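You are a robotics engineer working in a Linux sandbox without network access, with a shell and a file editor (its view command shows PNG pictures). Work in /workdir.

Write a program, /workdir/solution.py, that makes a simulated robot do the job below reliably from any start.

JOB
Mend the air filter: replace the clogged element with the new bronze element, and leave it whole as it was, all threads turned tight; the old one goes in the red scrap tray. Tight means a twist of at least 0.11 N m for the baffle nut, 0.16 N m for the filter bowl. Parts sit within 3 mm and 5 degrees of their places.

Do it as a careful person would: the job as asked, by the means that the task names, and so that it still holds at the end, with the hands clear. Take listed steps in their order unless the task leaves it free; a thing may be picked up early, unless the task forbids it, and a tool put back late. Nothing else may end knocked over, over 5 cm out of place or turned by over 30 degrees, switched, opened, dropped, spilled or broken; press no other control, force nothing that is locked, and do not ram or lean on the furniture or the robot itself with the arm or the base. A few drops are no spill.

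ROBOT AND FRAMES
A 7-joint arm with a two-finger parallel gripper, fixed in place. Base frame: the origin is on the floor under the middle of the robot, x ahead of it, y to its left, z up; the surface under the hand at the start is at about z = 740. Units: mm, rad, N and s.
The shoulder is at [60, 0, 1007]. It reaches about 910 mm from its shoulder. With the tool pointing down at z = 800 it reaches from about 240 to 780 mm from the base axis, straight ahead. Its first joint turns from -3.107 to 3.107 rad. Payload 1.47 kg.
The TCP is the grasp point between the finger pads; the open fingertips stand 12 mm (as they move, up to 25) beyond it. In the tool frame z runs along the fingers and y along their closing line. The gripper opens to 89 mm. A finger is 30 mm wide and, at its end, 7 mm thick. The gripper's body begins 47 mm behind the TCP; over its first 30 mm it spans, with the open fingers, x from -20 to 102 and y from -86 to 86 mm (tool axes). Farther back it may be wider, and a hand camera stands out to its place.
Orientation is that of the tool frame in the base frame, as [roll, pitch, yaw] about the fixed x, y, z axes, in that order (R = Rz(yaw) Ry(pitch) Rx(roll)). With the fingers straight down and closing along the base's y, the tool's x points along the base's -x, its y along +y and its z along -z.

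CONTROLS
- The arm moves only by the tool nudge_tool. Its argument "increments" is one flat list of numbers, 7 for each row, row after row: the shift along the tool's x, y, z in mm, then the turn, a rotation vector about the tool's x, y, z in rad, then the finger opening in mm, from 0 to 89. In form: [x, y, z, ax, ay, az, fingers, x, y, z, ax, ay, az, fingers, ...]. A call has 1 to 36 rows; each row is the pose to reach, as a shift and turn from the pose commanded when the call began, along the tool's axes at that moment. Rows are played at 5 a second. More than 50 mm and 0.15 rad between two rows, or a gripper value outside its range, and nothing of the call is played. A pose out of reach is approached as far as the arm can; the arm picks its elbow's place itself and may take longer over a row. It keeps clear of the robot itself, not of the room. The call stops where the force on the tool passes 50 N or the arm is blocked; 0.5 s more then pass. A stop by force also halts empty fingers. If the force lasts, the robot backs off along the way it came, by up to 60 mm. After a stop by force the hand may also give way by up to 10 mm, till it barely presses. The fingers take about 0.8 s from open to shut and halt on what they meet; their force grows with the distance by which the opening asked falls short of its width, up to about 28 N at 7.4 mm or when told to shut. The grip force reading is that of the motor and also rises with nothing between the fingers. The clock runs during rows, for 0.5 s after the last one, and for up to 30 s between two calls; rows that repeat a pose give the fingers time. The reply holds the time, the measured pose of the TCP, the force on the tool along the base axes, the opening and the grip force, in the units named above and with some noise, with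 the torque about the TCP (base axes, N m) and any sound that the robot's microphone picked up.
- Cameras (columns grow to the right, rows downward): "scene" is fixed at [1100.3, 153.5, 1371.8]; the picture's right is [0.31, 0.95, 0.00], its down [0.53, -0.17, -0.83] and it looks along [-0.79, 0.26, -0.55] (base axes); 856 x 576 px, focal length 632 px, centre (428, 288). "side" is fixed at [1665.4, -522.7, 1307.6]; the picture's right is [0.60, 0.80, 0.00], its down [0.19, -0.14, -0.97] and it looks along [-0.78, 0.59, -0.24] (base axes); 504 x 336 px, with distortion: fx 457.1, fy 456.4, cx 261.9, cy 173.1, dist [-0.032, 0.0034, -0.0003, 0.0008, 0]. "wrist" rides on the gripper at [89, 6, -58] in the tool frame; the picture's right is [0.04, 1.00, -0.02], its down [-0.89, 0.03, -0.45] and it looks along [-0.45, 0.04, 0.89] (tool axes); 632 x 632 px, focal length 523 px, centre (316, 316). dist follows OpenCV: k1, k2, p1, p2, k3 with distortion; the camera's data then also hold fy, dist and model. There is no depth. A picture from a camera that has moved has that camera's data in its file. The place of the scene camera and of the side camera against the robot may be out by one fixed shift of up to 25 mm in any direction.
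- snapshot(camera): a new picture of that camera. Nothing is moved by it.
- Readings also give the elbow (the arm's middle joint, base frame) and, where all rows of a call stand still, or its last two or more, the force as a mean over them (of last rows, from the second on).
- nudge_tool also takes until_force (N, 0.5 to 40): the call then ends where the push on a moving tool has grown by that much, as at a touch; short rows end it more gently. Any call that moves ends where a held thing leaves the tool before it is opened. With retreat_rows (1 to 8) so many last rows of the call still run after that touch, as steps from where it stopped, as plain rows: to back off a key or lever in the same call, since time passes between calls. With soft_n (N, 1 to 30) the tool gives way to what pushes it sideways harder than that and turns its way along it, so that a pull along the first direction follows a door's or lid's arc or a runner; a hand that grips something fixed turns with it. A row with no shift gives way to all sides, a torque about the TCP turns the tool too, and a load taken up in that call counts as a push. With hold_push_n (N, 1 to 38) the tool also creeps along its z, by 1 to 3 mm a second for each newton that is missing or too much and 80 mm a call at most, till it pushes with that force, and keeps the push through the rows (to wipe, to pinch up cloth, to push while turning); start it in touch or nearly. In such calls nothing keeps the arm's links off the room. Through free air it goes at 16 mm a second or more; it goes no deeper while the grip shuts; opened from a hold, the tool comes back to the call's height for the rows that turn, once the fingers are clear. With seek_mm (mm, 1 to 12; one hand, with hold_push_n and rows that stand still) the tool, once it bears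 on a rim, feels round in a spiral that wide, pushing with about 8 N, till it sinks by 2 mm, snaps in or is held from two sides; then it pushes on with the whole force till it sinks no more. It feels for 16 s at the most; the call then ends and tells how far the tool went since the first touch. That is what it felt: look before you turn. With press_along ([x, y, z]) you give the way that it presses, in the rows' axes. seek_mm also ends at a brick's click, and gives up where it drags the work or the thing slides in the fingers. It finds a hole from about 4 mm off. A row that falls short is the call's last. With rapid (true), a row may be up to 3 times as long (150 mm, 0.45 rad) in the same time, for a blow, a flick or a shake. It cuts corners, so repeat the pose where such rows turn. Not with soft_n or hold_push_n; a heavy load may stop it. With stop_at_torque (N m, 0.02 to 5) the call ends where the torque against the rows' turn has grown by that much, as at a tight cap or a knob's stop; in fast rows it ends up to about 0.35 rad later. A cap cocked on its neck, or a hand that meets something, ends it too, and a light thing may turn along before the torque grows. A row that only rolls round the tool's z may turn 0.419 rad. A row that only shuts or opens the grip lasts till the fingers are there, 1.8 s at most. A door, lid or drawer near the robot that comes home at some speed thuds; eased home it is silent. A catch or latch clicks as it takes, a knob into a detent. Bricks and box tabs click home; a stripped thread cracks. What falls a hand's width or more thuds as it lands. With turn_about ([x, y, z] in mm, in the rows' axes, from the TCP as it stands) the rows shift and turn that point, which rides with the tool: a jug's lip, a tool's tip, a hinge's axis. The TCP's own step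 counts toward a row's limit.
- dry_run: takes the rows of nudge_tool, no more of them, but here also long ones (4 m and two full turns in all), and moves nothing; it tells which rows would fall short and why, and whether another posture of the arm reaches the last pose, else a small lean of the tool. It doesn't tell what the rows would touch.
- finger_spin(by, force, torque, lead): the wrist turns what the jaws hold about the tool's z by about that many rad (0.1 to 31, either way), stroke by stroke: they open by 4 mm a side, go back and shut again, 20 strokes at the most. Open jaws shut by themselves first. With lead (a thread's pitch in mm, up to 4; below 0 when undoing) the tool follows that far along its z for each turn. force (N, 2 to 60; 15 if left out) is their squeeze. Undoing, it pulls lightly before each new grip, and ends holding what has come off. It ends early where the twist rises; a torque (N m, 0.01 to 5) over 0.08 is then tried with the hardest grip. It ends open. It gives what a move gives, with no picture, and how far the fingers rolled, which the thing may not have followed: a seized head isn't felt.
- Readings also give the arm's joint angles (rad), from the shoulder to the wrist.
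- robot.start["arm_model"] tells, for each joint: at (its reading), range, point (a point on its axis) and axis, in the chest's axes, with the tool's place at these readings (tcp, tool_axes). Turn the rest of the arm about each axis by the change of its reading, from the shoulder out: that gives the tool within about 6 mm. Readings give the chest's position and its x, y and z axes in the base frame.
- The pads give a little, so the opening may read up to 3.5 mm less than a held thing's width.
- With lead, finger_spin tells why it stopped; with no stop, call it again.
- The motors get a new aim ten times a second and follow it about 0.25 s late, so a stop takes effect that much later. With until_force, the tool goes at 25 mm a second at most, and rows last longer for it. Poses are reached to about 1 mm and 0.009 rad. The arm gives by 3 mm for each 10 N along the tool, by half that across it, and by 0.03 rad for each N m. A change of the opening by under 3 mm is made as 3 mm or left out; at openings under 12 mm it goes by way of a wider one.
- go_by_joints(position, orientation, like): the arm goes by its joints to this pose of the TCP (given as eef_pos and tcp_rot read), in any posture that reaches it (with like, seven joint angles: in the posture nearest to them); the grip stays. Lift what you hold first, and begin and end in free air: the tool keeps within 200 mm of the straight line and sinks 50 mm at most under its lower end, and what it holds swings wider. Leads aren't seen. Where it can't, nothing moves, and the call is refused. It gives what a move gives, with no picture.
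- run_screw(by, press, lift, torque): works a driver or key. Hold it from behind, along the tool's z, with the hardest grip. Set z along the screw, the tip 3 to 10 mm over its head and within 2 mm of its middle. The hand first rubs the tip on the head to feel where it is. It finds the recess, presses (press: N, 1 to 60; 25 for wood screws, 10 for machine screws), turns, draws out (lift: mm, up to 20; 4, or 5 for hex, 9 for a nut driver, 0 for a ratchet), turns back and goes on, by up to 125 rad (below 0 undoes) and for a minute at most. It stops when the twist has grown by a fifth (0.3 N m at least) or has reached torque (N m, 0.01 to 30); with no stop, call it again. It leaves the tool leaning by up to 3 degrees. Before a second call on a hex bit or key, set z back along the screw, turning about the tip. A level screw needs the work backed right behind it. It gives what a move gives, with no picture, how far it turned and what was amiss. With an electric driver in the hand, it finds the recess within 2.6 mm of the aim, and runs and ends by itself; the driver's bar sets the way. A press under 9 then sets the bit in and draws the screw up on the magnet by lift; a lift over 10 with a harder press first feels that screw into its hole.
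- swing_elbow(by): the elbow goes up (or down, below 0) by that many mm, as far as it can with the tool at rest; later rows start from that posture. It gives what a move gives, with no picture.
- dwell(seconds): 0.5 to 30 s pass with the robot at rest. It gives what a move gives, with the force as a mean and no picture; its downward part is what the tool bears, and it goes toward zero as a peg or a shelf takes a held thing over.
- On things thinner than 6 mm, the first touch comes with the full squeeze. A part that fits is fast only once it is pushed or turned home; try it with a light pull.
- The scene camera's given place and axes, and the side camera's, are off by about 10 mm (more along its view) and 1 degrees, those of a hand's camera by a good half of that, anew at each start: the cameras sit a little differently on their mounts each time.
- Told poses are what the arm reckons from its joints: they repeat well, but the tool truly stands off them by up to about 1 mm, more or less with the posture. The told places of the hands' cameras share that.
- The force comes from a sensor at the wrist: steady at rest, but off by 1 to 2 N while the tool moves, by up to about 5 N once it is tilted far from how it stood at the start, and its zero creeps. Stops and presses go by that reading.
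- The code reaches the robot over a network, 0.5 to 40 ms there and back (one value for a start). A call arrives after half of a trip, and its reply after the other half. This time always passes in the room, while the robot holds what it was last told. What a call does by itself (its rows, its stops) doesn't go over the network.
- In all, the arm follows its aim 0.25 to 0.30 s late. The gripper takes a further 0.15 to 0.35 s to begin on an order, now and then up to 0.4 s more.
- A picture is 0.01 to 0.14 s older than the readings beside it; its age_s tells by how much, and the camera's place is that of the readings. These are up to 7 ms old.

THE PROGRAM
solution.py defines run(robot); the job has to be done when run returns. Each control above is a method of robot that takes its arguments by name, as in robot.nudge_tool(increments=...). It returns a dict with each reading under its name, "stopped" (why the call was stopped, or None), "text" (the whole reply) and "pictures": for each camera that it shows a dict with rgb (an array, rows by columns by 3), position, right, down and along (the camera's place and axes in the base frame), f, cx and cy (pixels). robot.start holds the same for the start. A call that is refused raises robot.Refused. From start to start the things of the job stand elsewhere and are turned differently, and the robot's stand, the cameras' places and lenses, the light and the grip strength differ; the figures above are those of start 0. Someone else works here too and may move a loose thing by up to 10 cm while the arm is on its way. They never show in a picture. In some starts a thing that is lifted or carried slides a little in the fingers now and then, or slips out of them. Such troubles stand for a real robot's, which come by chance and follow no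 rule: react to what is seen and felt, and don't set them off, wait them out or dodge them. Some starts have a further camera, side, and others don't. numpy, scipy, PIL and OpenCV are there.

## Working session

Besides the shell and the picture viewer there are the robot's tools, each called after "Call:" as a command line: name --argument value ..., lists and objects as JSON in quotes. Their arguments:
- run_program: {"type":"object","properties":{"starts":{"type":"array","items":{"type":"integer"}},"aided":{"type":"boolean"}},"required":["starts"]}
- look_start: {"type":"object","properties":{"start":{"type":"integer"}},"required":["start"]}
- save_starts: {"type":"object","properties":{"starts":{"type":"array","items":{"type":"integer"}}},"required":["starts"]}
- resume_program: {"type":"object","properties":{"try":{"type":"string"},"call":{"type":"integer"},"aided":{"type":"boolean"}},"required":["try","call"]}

Start 0 reads:
time: 0.0
eef_pos: [209.8, 402.5, 1157.8]
tcp_rot: [-3.142, 0.0, -3.141]
wrist_force: [0.0, 0.1, 0.1]
wrist_torque: [-0.01, -0.01, 0.0]
grip_width: 88.9
grasp_force: 0.0
joint angles: [1.204, -0.119, 0.01, 1.621, 0.002, 1.639, -1.927]
elbow: [66.1, 16.2, 1304.0]
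chest position: [0.1, -0.1, 1007.1]
chest axes: [[1.0, -0.0001, 0.0], [0.0001, 1.0, 0.0], [0.0, 0.0, 1.0]]
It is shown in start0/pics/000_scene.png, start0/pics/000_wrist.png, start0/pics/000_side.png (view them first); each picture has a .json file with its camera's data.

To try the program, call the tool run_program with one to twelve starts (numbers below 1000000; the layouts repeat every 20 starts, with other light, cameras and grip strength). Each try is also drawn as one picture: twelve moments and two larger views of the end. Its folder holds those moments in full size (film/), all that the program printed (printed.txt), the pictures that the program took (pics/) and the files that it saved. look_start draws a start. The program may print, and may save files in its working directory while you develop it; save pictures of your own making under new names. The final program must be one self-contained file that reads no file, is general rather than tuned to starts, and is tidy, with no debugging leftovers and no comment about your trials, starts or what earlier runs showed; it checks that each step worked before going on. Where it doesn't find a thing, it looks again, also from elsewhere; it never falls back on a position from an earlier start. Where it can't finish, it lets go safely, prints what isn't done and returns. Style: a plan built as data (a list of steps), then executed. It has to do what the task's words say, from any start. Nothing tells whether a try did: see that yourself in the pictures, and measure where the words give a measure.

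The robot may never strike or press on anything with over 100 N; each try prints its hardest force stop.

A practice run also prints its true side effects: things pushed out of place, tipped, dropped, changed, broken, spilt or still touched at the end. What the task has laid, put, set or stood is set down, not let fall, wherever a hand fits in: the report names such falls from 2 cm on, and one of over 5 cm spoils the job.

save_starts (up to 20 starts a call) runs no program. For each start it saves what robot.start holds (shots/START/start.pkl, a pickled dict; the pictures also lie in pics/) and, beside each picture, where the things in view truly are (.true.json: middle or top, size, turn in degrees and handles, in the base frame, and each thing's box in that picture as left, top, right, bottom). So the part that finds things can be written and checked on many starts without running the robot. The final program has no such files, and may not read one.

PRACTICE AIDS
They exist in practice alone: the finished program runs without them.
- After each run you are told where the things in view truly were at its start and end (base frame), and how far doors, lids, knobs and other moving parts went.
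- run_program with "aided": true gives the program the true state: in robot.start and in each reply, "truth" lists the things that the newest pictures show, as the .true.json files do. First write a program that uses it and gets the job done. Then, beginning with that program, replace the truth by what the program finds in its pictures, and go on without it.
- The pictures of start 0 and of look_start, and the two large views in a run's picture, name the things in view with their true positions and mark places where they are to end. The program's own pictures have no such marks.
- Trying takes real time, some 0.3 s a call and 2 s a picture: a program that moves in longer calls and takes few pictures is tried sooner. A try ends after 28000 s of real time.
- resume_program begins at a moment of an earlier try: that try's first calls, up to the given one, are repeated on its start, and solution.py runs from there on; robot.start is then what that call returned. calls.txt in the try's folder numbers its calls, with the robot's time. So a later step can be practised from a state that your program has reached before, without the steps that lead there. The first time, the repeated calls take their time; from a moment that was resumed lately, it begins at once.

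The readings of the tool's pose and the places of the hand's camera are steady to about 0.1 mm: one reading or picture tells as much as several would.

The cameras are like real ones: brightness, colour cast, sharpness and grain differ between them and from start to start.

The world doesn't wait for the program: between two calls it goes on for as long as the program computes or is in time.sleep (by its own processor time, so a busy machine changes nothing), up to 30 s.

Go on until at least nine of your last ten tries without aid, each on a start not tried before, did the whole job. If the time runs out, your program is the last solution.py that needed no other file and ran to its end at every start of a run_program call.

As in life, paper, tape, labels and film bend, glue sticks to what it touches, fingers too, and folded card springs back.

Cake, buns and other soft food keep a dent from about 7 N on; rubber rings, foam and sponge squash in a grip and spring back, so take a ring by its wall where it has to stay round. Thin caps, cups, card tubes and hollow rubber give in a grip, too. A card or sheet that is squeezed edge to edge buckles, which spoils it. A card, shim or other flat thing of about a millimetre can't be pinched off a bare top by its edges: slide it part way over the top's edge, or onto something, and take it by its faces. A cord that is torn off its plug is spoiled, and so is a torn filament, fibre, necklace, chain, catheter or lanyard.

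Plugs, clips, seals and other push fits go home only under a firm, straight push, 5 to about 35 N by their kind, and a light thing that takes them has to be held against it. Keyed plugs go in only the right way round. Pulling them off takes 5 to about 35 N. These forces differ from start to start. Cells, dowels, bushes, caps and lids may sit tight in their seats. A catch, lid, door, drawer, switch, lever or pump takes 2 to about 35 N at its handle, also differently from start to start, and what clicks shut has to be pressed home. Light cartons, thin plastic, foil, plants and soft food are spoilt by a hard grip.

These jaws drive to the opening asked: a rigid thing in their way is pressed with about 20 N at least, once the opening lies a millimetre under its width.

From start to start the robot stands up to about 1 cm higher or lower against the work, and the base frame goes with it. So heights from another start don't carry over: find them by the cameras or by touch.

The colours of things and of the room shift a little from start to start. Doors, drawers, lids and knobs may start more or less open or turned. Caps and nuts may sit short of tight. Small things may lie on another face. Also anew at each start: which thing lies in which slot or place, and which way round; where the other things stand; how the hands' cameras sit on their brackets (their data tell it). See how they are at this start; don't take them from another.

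```bash
cd /workdir; ls -laR . | head -50; cat start0/pics/*.json; nproc; free -g; python3 -c "import cv2, scipy, numpy; print(cv2.__version__, scipy.__version__, numpy.__version__)"; pip list 2>/dev/null
```

```text
.:
total 16
drwxr-xr-x  4 agent agent 4096 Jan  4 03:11 .
drwxr-xr-x 22 root  root  4096 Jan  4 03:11 ..
drwxr-xr-x  2 agent agent 4096 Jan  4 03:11 pics
drwxr-xr-x  3 agent agent 4096 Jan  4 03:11 start0

./pics:
total 8
drwxr-xr-x 2 agent agent 4096 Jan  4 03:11 .
drwxr-xr-x 4 agent agent 4096 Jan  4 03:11 ..

./start0:
total 12
drwxr-xr-x 3 agent agent 4096 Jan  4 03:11 .
drwxr-xr-x 4 agent agent 4096 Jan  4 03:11 ..
drwxr-xr-x 2 agent agent 4096 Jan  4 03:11 pics

./start0/pics:
total 1424
drwxr-xr-x 2 agent agent   4096 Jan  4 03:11 .
drwxr-xr-x 3 agent agent   4096 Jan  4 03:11 ..
-rw-r--r-- 1 agent agent    196 Jan  1  1970 000_scene.json
-rw-r--r-- 1 agent agent 701647 Jan  1  1970 000_scene.png
-rw-r--r-- 1 agent agent    275 Jan  1  1970 000_side.json
-rw-r--r-- 1 agent agent 250968 Jan  1  1970 000_side.png
-rw-r--r-- 1 agent agent    192 Jan  1  1970 000_wrist.json
-rw-r--r-- 1 agent agent 476190 Jan  1  1970 000_wrist.png
{"position": [1100.3, 153.5, 1371.8], "right": [0.3109, 0.9505, 0.0], "down": [0.5252, -0.1718, -0.8335], "along": [-0.7922, 0.2591, -0.5526], "f": 631.8, "cx": 428.0, "cy": 288.0, "age_s": 0.122}{"position": [1665.4, -522.7, 1307.6], "right": [0.6022, 0.7983, 0.0], "down": [0.1888, -0.1424, -0.9716], "along": [-0.7757, 0.5851, -0.2365], "f": 457.1, "cx": 261.9, "cy": 173.1, "fy": 456.4, "dist": [-0.032, 0.0034, -0.0003, 0.0008, 0], "model": "radial", "age_s": 0.094}{"position": [120.3, 408.6, 1214.8], "right": [-0.0401, 0.999, 0.0202], "down": [0.8932, 0.0268, 0.449], "along": [0.448, 0.036, -0.8934], "f": 523.0, "cx": 316.0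, "cy": 316.0, "age_s": 0.103}2
               total        used        free      shared  buff/cache   available
Mem:               3           0           3           0           0           3
Swap:              0           0           0
4.12.0 1.16.1 2.3.5
```

View /workdir/start0/pics/000_scene.png

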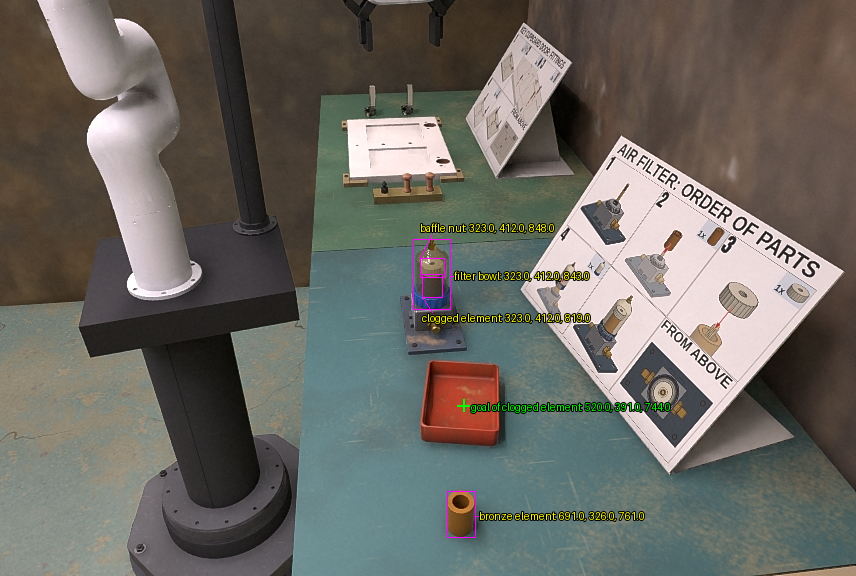

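View /workdir/start0/pics/000_wrist.png

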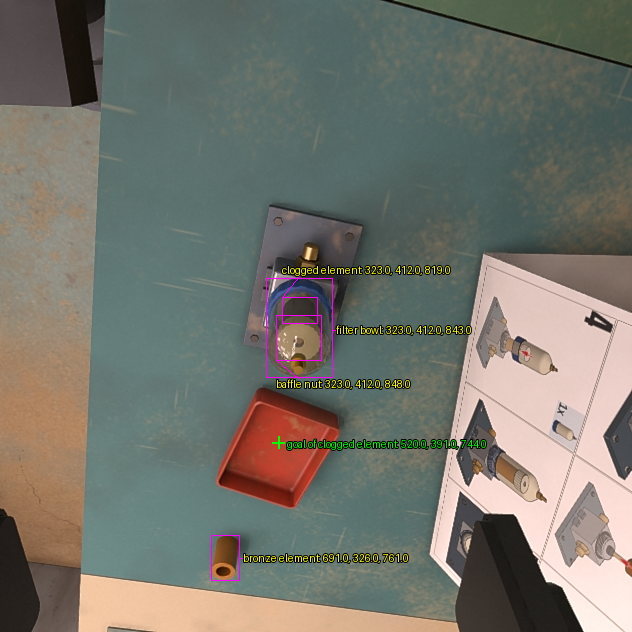

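View /workdir/start0/pics/000_side.png

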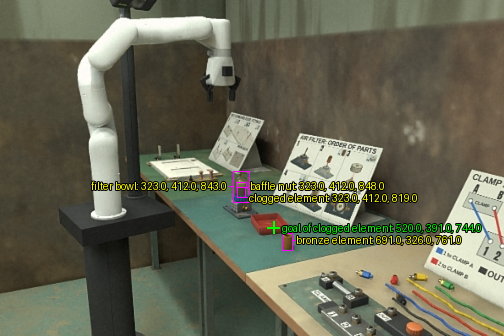

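Call:
save_starts --starts '[0,1,2,3,4,5,6,7,8,9,10,11,12,13,14,15,16,17,18,19]'

```text
shots/0: start.pkl, pics/000_scene.true.json, pics/000_wrist.true.json, pics/000_side.true.json
shots/1: start.pkl, pics/000_scene.true.json, pics/000_wrist.true.json, pics/000_side.true.json
shots/2: start.pkl, pics/000_scene.true.json, pics/000_wrist.true.json, pics/000_side.true.json
shots/3: start.pkl, pics/000_scene.true.json, pics/000_wrist.true.json, pics/000_side.true.json
shots/4: start.pkl, pics/000_scene.true.json, pics/000_wrist.true.json, pics/000_side.true.json
shots/5: start.pkl, pics/000_scene.true.json, pics/000_wrist.true.json, pics/000_side.true.json
shots/6: start.pkl, pics/000_scene.true.json, pics/000_wrist.true.json, pics/000_side.true.json
shots/7: start.pkl, pics/000_scene.true.json, pics/000_wrist.true.json, pics/000_side.true.json
shots/8: start.pkl, pics/000_scene.true.json, pics/000_wrist.true.json, pics/000_side.true.json
shots/9: start.pkl, pics/000_scene.true.json, pics/000_wrist.true.json, pics/000_side.true.json
shots/10: start.pkl, pics/000_scene.true.json, pics/000_wrist.true.json, pics/000_side.true.json
shots/11: start.pkl, pics/000_scene.true.json, pics/000_wrist.true.json, pics/000_side.true.json
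shots/12: start.pkl, pics/000_scene.true.json, pics/000_wrist.true.json, pics/000_side.true.json
shots/13: start.pkl, pics/000_scene.true.json, pics/000_wrist.true.json, pics/000_side.true.json
shots/14: start.pkl, pics/000_scene.true.json, pics/000_wrist.true.json, pics/000_side.true.json
shots/15: start.pkl, pics/000_scene.true.json, pics/000_wrist.true.json, pics/000_side.true.json
shots/16: start.pkl, pics/000_scene.true.json, pics/000_wrist.true.json, pics/000_side.true.json
shots/17: start.pkl, pics/000_scene.true.json, pics/000_wrist.true.json, pics/000_side.true.json
shots/18: start.pkl, pics/000_scene.true.json, pics/000_wrist.true.json, pics/000_side.true.json
shots/19: start.pkl, pics/000_scene.true.json, pics/000_wrist.true.json, pics/000_side.true.json
```

```bash
cd /workdir; cat shots/0/pics/000_scene.true.json; echo; python3 -c "
import pickle,json
import numpy as np
s=pickle.load(open('shots/0/start.pkl','rb'))
for k,v in s.items():
    if k!='pictures': print(k,v)
    else:
        for c,p in v.items(): print(c,{a:(b if a!='rgb' else b.shape) for a,b in p.items()})
for i in range(20):
    s=pickle.load(open(f'shots/{i}/start.pkl','rb'))
    print(i,s['eef_pos'],s['tcp_rot'],list(s['pictures']),[ (p['rgb'].shape,p['f'],p.get('dist')) for p in s['pictures'].values()])
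"
```

```text
{"time_s": 0.0, "things": [{"name": "bronze element", "centre": [691.0, 326.0, 761.0], "size": [30.0, 29.0, 42.0], "yaw": -160.0, "tilt": 0, "foot_top_z": [740.0, 782.0], "box": [447, 491, 475, 537]}, {"name": "baffle nut", "centre": [323.0, 412.0, 848.0], "size": [35.0, 35.0, 14.0], "yaw": -100.0, "tilt": 0, "foot_top_z": [841.0, 855.0], "box": [420, 258, 444, 277]}, {"name": "filter bowl", "centre": [323.0, 412.0, 843.0], "size": [58.0, 58.0, 106.0], "yaw": -110.0, "tilt": 0, "foot_top_z": [790.0, 896.0], "box": [413, 239, 450, 309]}, {"name": "clogged element", "centre": [323.0, 412.0, 819.0], "size": [30.0, 29.0, 42.0], "yaw": -11.0, "tilt": 0, "foot_top_z": [798.0, 840.0], "box": [422, 274, 442, 297]}, {"name": "red scrap tray", "top": [520.0, 391.0, 744.0], "size": [120.0, 90.0], "yaw": 157.0}]}
stopped None
text time: 0.0
eef_pos: [209.8, 402.5, 1157.8]
tcp_rot: [-3.142, 0.0, -3.141]
wrist_force: [0.0, 0.1, 0.1]
wrist_torque: [-0.01, -0.01, 0.0]
grip_width: 88.9
grasp_force: 0.0
joint angles: [1.204, -0.119, 0.01, 1.621, 0.002, 1.639, -1.927]
elbow: [66.1, 16.2, 1304.0]
chest position: [0.1, -0.1, 1007.1]
chest axes: [[1.0, -0.0001, 0.0], [0.0001, 1.0, 0.0], [0.0, 0.0, 1.0]]
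time 0.0
eef_pos [209.8, 402.5, 1157.8]
tcp_rot [-3.142, 0.0, -3.141]
wrist_force [0.0, 0.1, 0.1]
wrist_torque [-0.01, -0.01, 0.0]
grip_width 88.9
grasp_force 0.0
joint angles [1.204, -0.119, 0.01, 1.621, 0.002, 1.639, -1.927]
elbow [66.1, 16.2, 1304.0]
chest position [0.1, -0.1, 1007.1]
chest axes [[1.0, -0.0001, 0.0], [0.0001, 1.0, 0.0], [0.0, 0.0, 1.0]]
scene {'position': array([1100.3,  153.5, 1371.8]), 'right': array([0.3109, 0.9505, 0.    ]), 'down': array([ 0.5252, -0.1718, -0.8335]), 'along': array([-0.7922,  0.2591, -0.5526]), 'f': 631.8, 'cx': 428.0, 'cy': 288.0, 'age_s': 0.122, 'rgb': (576, 856, 3)}
wrist {'position': array([ 120.3,  408.6, 1214.8]), 'right': array([-0.0401,  0.999 ,  0.0202]), 'down': array([0.8932, 0.0268, 0.449 ]), 'along': array([ 0.448 ,  0.036 , -0.8934]), 'f': 523.0, 'cx': 316.0, 'cy': 316.0, 'age_s': 0.103, 'rgb': (632, 632, 3)}
side {'position': array([1665.4, -522.7, 1307.6]), 'right': array([0.6022, 0.7983, 0.    ]), 'down': array([ 0.1888, -0.1424, -0.9716]), 'along': array([-0.7757,  0.5851, -0.2365]), 'f': 457.1, 'cx': 261.9, 'cy': 173.1, 'fy': 456.4, 'dist': array([-0.032 ,  0.0034, -0.0003,  0.0008,  0.    ]), 'model': 'radial', 'age_s': 0.094, 'rgb': (336, 504, 3)}
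arm_model {'at': [1.20375, -0.11921, 0.01012, 1.62193, 0.00105, 1.63956, -1.92719], 'range': [[-3.05433, 3.05433], [-2.02458, 2.05949], [-3.05433, 3.05433], [-0.05236, 3.15905], [-3.05433, 3.05433], [-1.65806, 3.10669], [-3.05433, 3.05433]], 'point': [[60.0, 0.0, 0.0], [60.0, 0.0, 0.0], [47.5, -32.5, 290.9], [65.7, 16.3, 297.2], [183.2, 331.6, 397.8], [183.2, 331.6, 397.8], [209.7, 402.7, 300.7]], 'axis': [[0.0, 0.0, 1.0], [-0.9334, 0.3589, 0.0], [-0.0427, -0.1109, 0.9929], [-0.9369, 0.3495, -0.0012], [0.3486, 0.9348, 0.068], [-0.937, 0.3494, -0.0002], [-0.0001, -0.0009, -1.0]], 'slides': [False, False, False, False, False, False, False], 'tcp': [209.7, 402.6, 150.9], 'tool_axes': [[-1.0, 0.0005, 0.0001], [0.0005, 1.0, -0.0009], [-0.0001, -0.0009, -1.0]]}
0 [209.8, 402.5, 1157.8] [-3.142, 0.0, -3.141] ['scene', 'wrist', 'side'] [((576, 856, 3), 631.8, None), ((632, 632, 3), 523.0, None), ((336, 504, 3), 457.1, array([-0.032 ,  0.0034, -0.0003,  0.0008,  0.    ]))]
1 [353.8, 281.5, 1093.0] [3.142, 0.0, 3.141] ['scene', 'wrist', 'side'] [((576, 856, 3), 791.3, None), ((632, 632, 3), 592.4, None), ((336, 504, 3), 452.5, array([-0.0498,  0.0214, -0.0007, -0.0001,  0.    ]))]
2 [297.6, 321.7, 1072.2] [-3.141, 0.0, -3.14] ['scene', 'wrist', 'side'] [((576, 856, 3), 693.0, None), ((632, 632, 3), 564.2, None), ((336, 504, 3), 448.1, array([-0.0275,  0.0098, -0.0008, -0.0008,  0.    ]))]
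3 [19.1, 356.2, 1167.4] [-3.141, 0.0, 3.142] ['scene', 'wrist', 'side'] [((576, 856, 3), 791.3, None), ((632, 632, 3), 560.7, None), ((336, 504, 3), 452.5, array([-0.042 ,  0.0006, -0.0008, -0.0017,  0.    ]))]
4 [289.3, 366.2, 1102.8] [-3.14, 0.0, -3.141] ['scene', 'wrist', 'side'] [((576, 856, 3), 791.3, None), ((632, 632, 3), 540.1, None), ((336, 504, 3), 443.6, array([ 0.0104, -0.0123,  0.0007, -0.0011,  0.    ]))]
5 [368.9, -152.8, 1107.1] [3.141, 0.002, 3.14] ['scene', 'wrist', 'side'] [((576, 856, 3), 653.4, None), ((632, 632, 3), 517.0, None), ((336, 504, 3), 461.6, array([-0.0264,  0.0052, -0.0003,  0.0005,  0.    ]))]
6 [-30.2, 402.0, 1079.2] [3.141, 0.0, -3.141] ['scene', 'wrist', 'side'] [((576, 856, 3), 604.8, None), ((632, 632, 3), 503.1, None), ((336, 504, 3), 452.5, array([ 0.0025, -0.0041,  0.0005, -0.0012,  0.    ]))]
7 [193.2, 331.2, 1123.0] [3.142, 0.0, 3.141] ['scene', 'wrist', 'side'] [((576, 856, 3), 648.1, None), ((632, 632, 3), 547.8, None), ((336, 504, 3), 457.1, array([-0.0274, -0.008 ,  0.001 ,  0.0004,  0.    ]))]
8 [388.5, -252.5, 1111.1] [3.142, 0.0, -3.138] ['scene', 'wrist', 'side'] [((576, 856, 3), 791.3, None), ((632, 632, 3), 527.8, None), ((336, 504, 3), 410.2, array([ 0.0154,  0.0015,  0.0002, -0.0003,  0.    ]))]
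9 [455.8, 82.0, 1172.4] [3.142, 0.0, -3.142] ['scene', 'wrist', 'side'] [((576, 856, 3), 680.4, None), ((632, 632, 3), 607.1, None), ((336, 504, 3), 461.6, array([-0.0406, -0.0028, -0.0006,  0.0006,  0.    ]))]
10 [370.7, 124.1, 1072.7] [-3.14, 0.0, -3.14] ['scene', 'wrist', 'side'] [((576, 856, 3), 662.8, None), ((632, 632, 3), 562.9, None), ((336, 504, 3), 461.6, array([-0.0509,  0.016 ,  0.0005,  0.0005,  0.    ]))]
11 [159.4, 398.4, 1119.3] [-3.142, 0.0, 3.142] ['scene', 'wrist', 'side'] [((576, 856, 3), 595.8, None), ((632, 632, 3), 608.8, None), ((336, 504, 3), 448.1, array([-0.0154,  0.0022,  0.0015,  0.0001,  0.    ]))]
12 [372.5, 382.8, 1104.6] [-3.138, 0.0, 3.14] ['scene', 'wrist', 'side'] [((576, 856, 3), 791.3, None), ((632, 632, 3), 618.8, None), ((336, 504, 3), 452.5, array([-0.0024,  0.0002,  0.0005,  0.0011,  0.    ]))]
13 [256.4, 459.0, 1088.2] [-3.142, 0.0, 3.142] ['scene', 'wrist', 'side'] [((576, 856, 3), 791.3, None), ((632, 632, 3), 531.2, None), ((336, 504, 3), 432.1, array([-0.0104, -0.0063,  0.0007, -0.0006,  0.    ]))]
14 [-43.5, 513.7, 1111.6] [3.141, 0.0, 3.141] ['scene', 'wrist', 'side'] [((576, 856, 3), 791.3, None), ((632, 632, 3), 598.3, None), ((336, 504, 3), 461.6, array([-0.0322,  0.0101, -0.0018,  0.0004,  0.    ]))]
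15 [274.7, 372.5, 1116.9] [-3.141, 0.0, 3.141] ['scene', 'wrist', 'side'] [((576, 856, 3), 634.7, None), ((632, 632, 3), 604.5, None), ((336, 504, 3), 466.3, array([-0.0551,  0.0207,  0.0006, -0.0024,  0.    ]))]
16 [373.5, 117.9, 1123.8] [3.141, 0.0, -3.141] ['scene', 'wrist', 'side'] [((576, 856, 3), 791.3, None), ((632, 632, 3), 569.4, None), ((336, 504, 3), 450.5, array([-0.0308,  0.012 , -0.0006,  0.0003,  0.    ]))]
17 [124.6, 336.6, 1122.5] [-3.14, 0.0, 3.14] ['scene', 'wrist', 'side'] [((576, 856, 3), 791.3, None), ((632, 632, 3), 621.6, None), ((336, 504, 3), 448.1, array([ 0.0234,  0.0162, -0.0016, -0.0012,  0.    ]))]
18 [-103.2, 414.7, 1150.0] [-3.14, 0.0, -3.135] ['scene', 'wrist', 'side'] [((576, 856, 3), 592.6, None), ((632, 632, 3), 569.7, None), ((336, 504, 3), 452.5, array([-0.0165,  0.0111,  0.0001,  0.0013,  0.    ]))]
19 [56.7, 454.4, 1160.0] [3.142, 0.0, -3.141] ['scene', 'wrist', 'side'] [((576, 856, 3), 588.3, None), ((632, 632, 3), 616.8, None), ((336, 504, 3), 439.2, array([0.0026, 0.0155, 0.0004, 0.0003, 0.    ]))]
```

```bash
cd /workdir; mkdir -p tmp; python3 -c "
import pickle,json,cv2
import numpy as np
S=[pickle.load(open(f'shots/{i}/start.pkl','rb')) for i in range(20)]
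for i in range(20):
    th={}
    for c in ['side','wrist','scene']:
        for t in json.load(open(f'shots/{i}/pics/000_{c}.true.json'))['things']: th[t['name']]=t
    print(i,S[i]['pictures']['scene']['position'],S[i]['pictures']['wrist']['position']-np.array(S[i]['eef_pos']),S[i]['pictures']['wrist']['along'])
    for n,t in th.items(): print('    ',n,t.get('centre',t.get('top')),t['size'],t['yaw'],t.get('tilt'),t.get('foot_top_z'))
for k in range(2):
    rows=[np.hstack([cv2.resize(S[k*10+r*3+c]['pictures']['scene']['rgb'],(642,432),interpolation=cv2.INTER_AREA) if r*3+c<10 else np.zeros((432,642,3),np.uint8) for c in range(3)]) for r in range(4)]
    cv2.imwrite(f'tmp/scene{k}.png',np.vstack(rows)[:,:,::-1])
rows=[np.hstack([cv2.resize(S[r*5+c]['pictures']['wrist']['rgb'],(400,400),interpolation=cv2.INTER_AREA) for c in range(5)]) for r in range(4)]
cv2.imwrite(f'tmp/wrist.png',np.vstack(rows)[:,:,::-1])
"
```

```text
0 [1100.3  153.5 1371.8] [-89.5   6.1  57. ] [ 0.448   0.036  -0.8934]
     bronze element [691.0, 326.0, 761.0] [30.0, 29.0, 42.0] -160.0 0 [740.0, 782.0]
     baffle nut [323.0, 412.0, 848.0] [35.0, 35.0, 14.0] -100.0 0 [841.0, 855.0]
     filter bowl [323.0, 412.0, 843.0] [58.0, 58.0, 106.0] -110.0 0 [790.0, 896.0]
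     clogged element [323.0, 412.0, 819.0] [30.0, 29.0, 42.0] -11.0 0 [798.0, 840.0]
     red scrap tray [520.0, 391.0, 744.0] [120.0, 90.0] 157.0 None None
1 [-310.1  229.8 1472.9] [-91.6   5.3  61.9] [ 0.5204 -0.0061 -0.8539]
     bronze element [260.0, 496.0, 766.0] [30.0, 29.0, 42.0] 6.0 0 [745.0, 787.0]
     baffle nut [109.0, 443.0, 855.0] [35.0, 35.0, 14.0] -107.0 0 [848.0, 862.0]
     filter bowl [109.0, 443.0, 847.0] [58.0, 58.0, 106.0] -3.0 0 [794.0, 900.0]
     clogged element [109.0, 443.0, 824.0] [30.0, 29.0, 42.0] -3.0 0 [803.0, 845.0]
     red scrap tray [313.0, 372.0, 749.0] [120.0, 90.0] -91.0 None None
     scrap tray [313.0, 372.0, 760.0] [130.0, 100.0, 30.0] -91.0 0 [745.0, 775.0]
2 [ 781.2  -71.6 1481.4] [-85.2  -2.6  60.5] [ 0.5468 -0.0514 -0.8357]
     bronze element [550.0, 323.0, 760.0] [30.0, 29.0, 42.0] -51.0 0 [739.0, 781.0]
     baffle nut [252.0, 475.0, 846.0] [35.0, 35.0, 14.0] -10.0 0 [839.0, 853.0]
     filter bowl [252.0, 475.0, 841.0] [58.0, 58.0, 106.0] 75.0 0 [788.0, 894.0]
     clogged element [252.0, 475.0, 818.0] [30.0, 29.0, 42.0] -10.0 0 [797.0, 839.0]
     red scrap tray [420.0, 438.0, 743.0] [120.0, 90.0] -135.0 None None
     scrap tray [420.0, 438.0, 754.0] [130.0, 100.0, 30.0] -135.0 0 [739.0, 769.0]
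3 [ 776.6  268.2 1796.2] [-89.7  -1.5  61.4] [ 0.5821 -0.0526 -0.8114]
     bronze element [23.0, 556.0, 765.0] [30.0, 29.0, 42.0] 81.0 0 [744.0, 786.0]
     baffle nut [-11.0, 471.0, 851.0] [35.0, 35.0, 14.0] 15.0 0 [844.0, 858.0]
     filter bowl [-11.0, 471.0, 846.0] [58.0, 58.0, 106.0] -80.0 0 [793.0, 899.0]
     clogged element [-11.0, 471.0, 823.0] [30.0, 29.0, 42.0] 15.0 0 [802.0, 844.0]
     red scrap tray [226.0, 494.0, 748.0] [120.0, 90.0] 96.0 None None
4 [-255.6  197.5 1527.7] [-91.9  -5.4  57.3] [ 0.4577 -0.0673 -0.8866]
     bronze element [532.0, 439.0, 769.0] [30.0, 29.0, 42.0] -64.0 0 [748.0, 790.0]
     baffle nut [145.0, 515.0, 856.0] [35.0, 35.0, 14.0] -174.0 0 [849.0, 863.0]
     filter bowl [145.0, 515.0, 849.0] [58.0, 58.0, 106.0] 52.0 0 [796.0, 902.0]
     clogged element [145.0, 515.0, 827.0] [30.0, 29.0, 42.0] 8.0 0 [806.0, 848.0]
     red scrap tray [356.0, 612.0, 752.0] [120.0, 90.0] -142.0 None None
     scrap tray [356.0, 612.0, 763.0] [130.0, 100.0, 30.0] -142.0 0 [748.0, 778.0]
5 [ 422.1 -777.1 1484.6] [-93.7   1.5  61.8] [ 0.4481 -0.0221 -0.8937]
     bronze element [408.0, -256.0, 751.0] [30.0, 29.0, 42.0] -7.0 0 [730.0, 772.0]
     baffle nut [461.0, -35.0, 837.0] [35.0, 35.0, 14.0] -76.0 0 [830.0, 844.0]
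     filter bowl [461.0, -35.0, 831.0] [58.0, 58.0, 106.0] -76.0 0 [778.0, 884.0]
     clogged element [461.0, -35.0, 809.0] [30.0, 29.0, 42.0] -76.0 0 [788.0, 830.0]
     red scrap tray [591.0, -314.0, 734.0] [120.0, 90.0] 119.0 None None
6 [ 786.3  166.2 1480. ] [-84.9  -0.9  55.7] [ 0.4509  0.0029 -0.8926]
     bronze element [314.0, 486.0, 768.0] [30.0, 29.0, 42.0] -156.0 0 [747.0, 789.0]
     baffle nut [212.0, 471.0, 854.0] [35.0, 35.0, 14.0] -7.0 0 [847.0, 861.0]
     filter bowl [212.0, 471.0, 849.0] [58.0, 58.0, 106.0] 87.0 0 [796.0, 902.0]
     clogged element [212.0, 471.0, 826.0] [30.0, 29.0, 42.0] -7.0 0 [805.0, 847.0]
     red scrap tray [484.0, 438.0, 751.0] [120.0, 90.0] 53.0 None None
7 [ 793.5  243.1 1492.9] [-90.2  -4.7  59.6] [ 0.5142  0.0639 -0.8553]
     bronze element [189.0, 540.0, 767.0] [30.0, 29.0, 42.0] 128.0 0 [746.0, 788.0]
     baffle nut [143.0, 466.0, 855.0] [35.0, 35.0, 14.0] -37.0 0 [848.0, 862.0]
     filter bowl [143.0, 466.0, 848.0] [58.0, 58.0, 106.0] 114.0 0 [795.0, 901.0]
     clogged element [143.0, 466.0, 825.0] [30.0, 29.0, 42.0] 1.0 0 [804.0, 846.0]
     red scrap tray [421.0, 537.0, 750.0] [120.0, 90.0] 46.0 None None
8 [ 227.5  453.5 1520.3] [-85.5  -1.5  61.4] [ 0.5684 -0.0566 -0.8207]
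     bronze element [426.0, -129.0, 763.0] [30.0, 29.0, 42.0] 30.0 0 [742.0, 784.0]
     baffle nut [436.0, 28.0, 850.0] [35.0, 35.0, 14.0] 71.0 0 [843.0, 857.0]
     filter bowl [436.0, 28.0, 845.0] [58.0, 58.0, 106.0] -151.0 0 [792.0, 898.0]
     clogged element [436.0, 28.0, 821.0] [30.0, 29.0, 42.0] -77.0 0 [800.0, 842.0]
     red scrap tray [393.0, -308.0, 746.0] [120.0, 90.0] -67.0 None None
     scrap tray [393.0, -308.0, 757.0] [130.0, 100.0, 30.0] -67.0 0 [742.0, 772.0]
9 [ 749.5 -114.1 1451.2] [-85.1  -5.3  58.2] [ 0.5197 -0.0549 -0.8525]
     bronze element [285.0, 308.0, 765.0] [30.0, 29.0, 42.0] 116.0 0 [744.0, 786.0]
     baffle nut [263.0, 437.0, 853.0] [35.0, 35.0, 14.0] -144.0 0 [846.0, 860.0]
     filter bowl [263.0, 437.0, 847.0] [58.0, 58.0, 106.0] -137.0 0 [794.0, 900.0]
     clogged element [263.0, 437.0, 823.0] [30.0, 29.0, 42.0] -13.0 0 [802.0, 844.0]
     red scrap tray [437.0, 295.0, 748.0] [120.0, 90.0] -93.0 None None
10 [ 790.8 -360.  1546.6] [-88.4  -6.   60.9] [ 0.5049 -0.0278 -0.8627]
     bronze element [667.0, 9.0, 763.0] [30.0, 29.0, 42.0] -137.0 0 [742.0, 784.0]
     baffle nut [476.0, 257.0, 849.0] [35.0, 35.0, 14.0] -36.0 0 [842.0, 856.0]
     filter bowl [476.0, 257.0, 845.0] [58.0, 58.0, 106.0] -102.0 0 [792.0, 898.0]
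     clogged element [476.0, 257.0, 821.0] [30.0, 29.0, 42.0] -36.0 0 [800.0, 842.0]
     red scrap tray [641.0, 149.0, 746.0] [120.0, 90.0] 25.0 None None
     scrap tray [641.0, 149.0, 757.0] [130.0, 100.0, 30.0] 25.0 0 [742.0, 772.0]
11 [ 936.1   90.1 1585.6] [-86.3   1.2  58.5] [ 0.5074  0.0105 -0.8616]
     bronze element [654.0, 233.0, 762.0] [30.0, 29.0, 42.0] 105.0 0 [741.0, 783.0]
     baffle nut [296.0, 420.0, 850.0] [35.0, 35.0, 14.0] 158.0 0 [843.0, 857.0]
     filter bowl [296.0, 420.0, 844.0] [58.0, 58.0, 106.0] -119.0 0 [791.0, 897.0]
     clogged element [296.0, 420.0, 820.0] [30.0, 29.0, 42.0] -6.0 0 [799.0, 841.0]
     red scrap tray [551.0, 482.0, 745.0] [120.0, 90.0] 170.0 None None
12 [-218.7  659.3 1516.5] [-87.7   5.2  61.5] [ 0.5474 -0.0357 -0.8361]
     bronze element [541.0, 429.0, 752.0] [30.0, 29.0, 42.0] 148.0 0 [731.0, 773.0]
     baffle nut [301.0, 619.0, 838.0] [35.0, 35.0, 14.0] -53.0 0 [831.0, 845.0]
     filter bowl [301.0, 619.0, 832.0] [58.0, 58.0, 106.0] -53.0 0 [779.0, 885.0]
     clogged element [301.0, 619.0, 810.0] [30.0, 29.0, 42.0] -53.0 0 [789.0, 831.0]
     red scrap tray [314.0, 450.0, 735.0] [120.0, 90.0] 26.0 None None
     scrap tray [314.0, 450.0, 746.0] [130.0, 100.0, 30.0] 26.0 0 [731.0, 761.0]
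13 [-428.9  280.8 1548.2] [-93.   -1.2  57.2] [ 0.5022  0.0178 -0.8647]
     bronze element [258.0, 408.0, 752.0] [30.0, 29.0, 42.0] -63.0 0 [731.0, 773.0]
     baffle nut [24.0, 504.0, 838.0] [35.0, 35.0, 14.0] 6.0 0 [831.0, 845.0]
     filter bowl [24.0, 504.0, 833.0] [58.0, 58.0, 106.0] 161.0 0 [780.0, 886.0]
     clogged element [24.0, 504.0, 810.0] [30.0, 29.0, 42.0] 6.0 0 [789.0, 831.0]
     red scrap tray [183.0, 547.0, 735.0] [120.0, 90.0] 127.0 None None
     scrap tray [183.0, 547.0, 746.0] [130.0, 100.0, 30.0] 127.0 0 [731.0, 761.0]
14 [-616.5  173.3 1833.2] [-85.7  -2.2  55.3] [ 0.5223  0.0296 -0.8523]
     bronze element [259.0, 451.0, 758.0] [30.0, 29.0, 42.0] -33.0 0 [737.0, 779.0]
     baffle nut [32.0, 465.0, 845.0] [35.0, 35.0, 14.0] -57.0 0 [838.0, 852.0]
     filter bowl [32.0, 465.0, 838.0] [58.0, 58.0, 106.0] 7.0 0 [785.0, 891.0]
     clogged element [32.0, 465.0, 816.0] [30.0, 29.0, 42.0] 7.0 0 [795.0, 837.0]
     red scrap tray [179.0, 526.0, 741.0] [120.0, 90.0] -160.0 None None
     filter leaflet [-14.0, 773.0, 870.0] [420.0, 193.0, 265.0] -1.0 0 [737.0, 1003.0]
     scrap tray [179.0, 526.0, 752.0] [130.0, 100.0, 30.0] -160.0 0 [737.0, 767.0]
15 [ 841.9  238.4 1306. ] [-88.6  -1.7  57. ] [ 0.4979  0.049  -0.8658]
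     bronze element [325.0, 548.0, 755.0] [30.0, 29.0, 42.0] 4.0 0 [734.0, 776.0]
     baffle nut [146.0, 520.0, 841.0] [35.0, 35.0, 14.0] 2.0 0 [834.0, 848.0]
     filter bowl [146.0, 520.0, 837.0] [58.0, 58.0, 106.0] -172.0 0 [784.0, 890.0]
     clogged element [146.0, 520.0, 813.0] [30.0, 29.0, 42.0] 2.0 0 [792.0, 834.0]
     red scrap tray [349.0, 453.0, 738.0] [120.0, 90.0] -169.0 None None
     scrap tray [349.0, 453.0, 749.0] [130.0, 100.0, 30.0] -169.0 0 [734.0, 764.0]
16 [-393.7  156.2 1386.5] [-89.9   5.3  60.2] [ 0.5483 -0.0057 -0.8363]
     bronze element [506.0, 467.0, 764.0] [30.0, 29.0, 42.0] -21.0 0 [743.0, 785.0]
     baffle nut [111.0, 465.0, 852.0] [35.0, 35.0, 14.0] 151.0 0 [845.0, 859.0]
     filter bowl [111.0, 465.0, 846.0] [58.0, 58.0, 106.0] -95.0 0 [793.0, 899.0]
     clogged element [111.0, 465.0, 822.0] [30.0, 29.0, 42.0] -1.0 0 [801.0, 843.0]
     red scrap tray [359.0, 541.0, 747.0] [120.0, 90.0] -106.0 None None
17 [ 842.4  250.9 1501.4] [-92.5   4.7  60. ] [ 0.5799  0.0613 -0.8124]
     bronze element [161.0, 364.0, 767.0] [30.0, 29.0, 42.0] 115.0 0 [746.0, 788.0]
     baffle nut [100.0, 472.0, 853.0] [35.0, 35.0, 14.0] 96.0 0 [846.0, 860.0]
     filter bowl [100.0, 472.0, 848.0] [58.0, 58.0, 106.0] 101.0 0 [795.0, 901.0]
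     clogged element [100.0, 472.0, 825.0] [30.0, 29.0, 42.0] 7.0 0 [804.0, 846.0]
     red scrap tray [253.0, 431.0, 750.0] [120.0, 90.0] 100.0 None None
     scrap tray [253.0, 431.0, 761.0] [130.0, 100.0, 30.0] 100.0 0 [746.0, 776.0]
18 [ 669.9  152.  1508.6] [-90.3  -3.4  55.8] [ 0.5517 -0.0105 -0.834 ]
     bronze element [375.0, 338.0, 759.0] [30.0, 29.0, 42.0] 174.0 0 [738.0, 780.0]
     baffle nut [67.0, 458.0, 845.0] [35.0, 35.0, 14.0] 5.0 0 [838.0, 852.0]
     filter bowl [67.0, 458.0, 840.0] [58.0, 58.0, 106.0] 74.0 0 [787.0, 893.0]
     clogged element [67.0, 458.0, 817.0] [30.0, 29.0, 42.0] 5.0 0 [796.0, 838.0]
     red scrap tray [229.0, 440.0, 742.0] [120.0, 90.0] -7.0 None None
     filter leaflet [65.0, 675.0, 871.0] [420.0, 193.0, 265.0] 11.0 0 [738.0, 1003.0]
19 [ 733.4  184.4 1561.5] [-91.9  -1.5  58.4] [ 0.5863  0.0259 -0.8097]
     bronze element [564.0, 391.0, 756.0] [30.0, 29.0, 42.0] 51.0 0 [735.0, 777.0]
     baffle nut [178.0, 461.0, 844.0] [35.0, 35.0, 14.0] -3.0 0 [837.0, 851.0]
     filter bowl [178.0, 461.0, 837.0] [58.0, 58.0, 106.0] -12.0 0 [784.0, 890.0]
     clogged element [178.0, 461.0, 814.0] [30.0, 29.0, 42.0] -12.0 0 [793.0, 835.0]
     red scrap tray [431.0, 490.0, 739.0] [120.0, 90.0] -117.0 None None
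```

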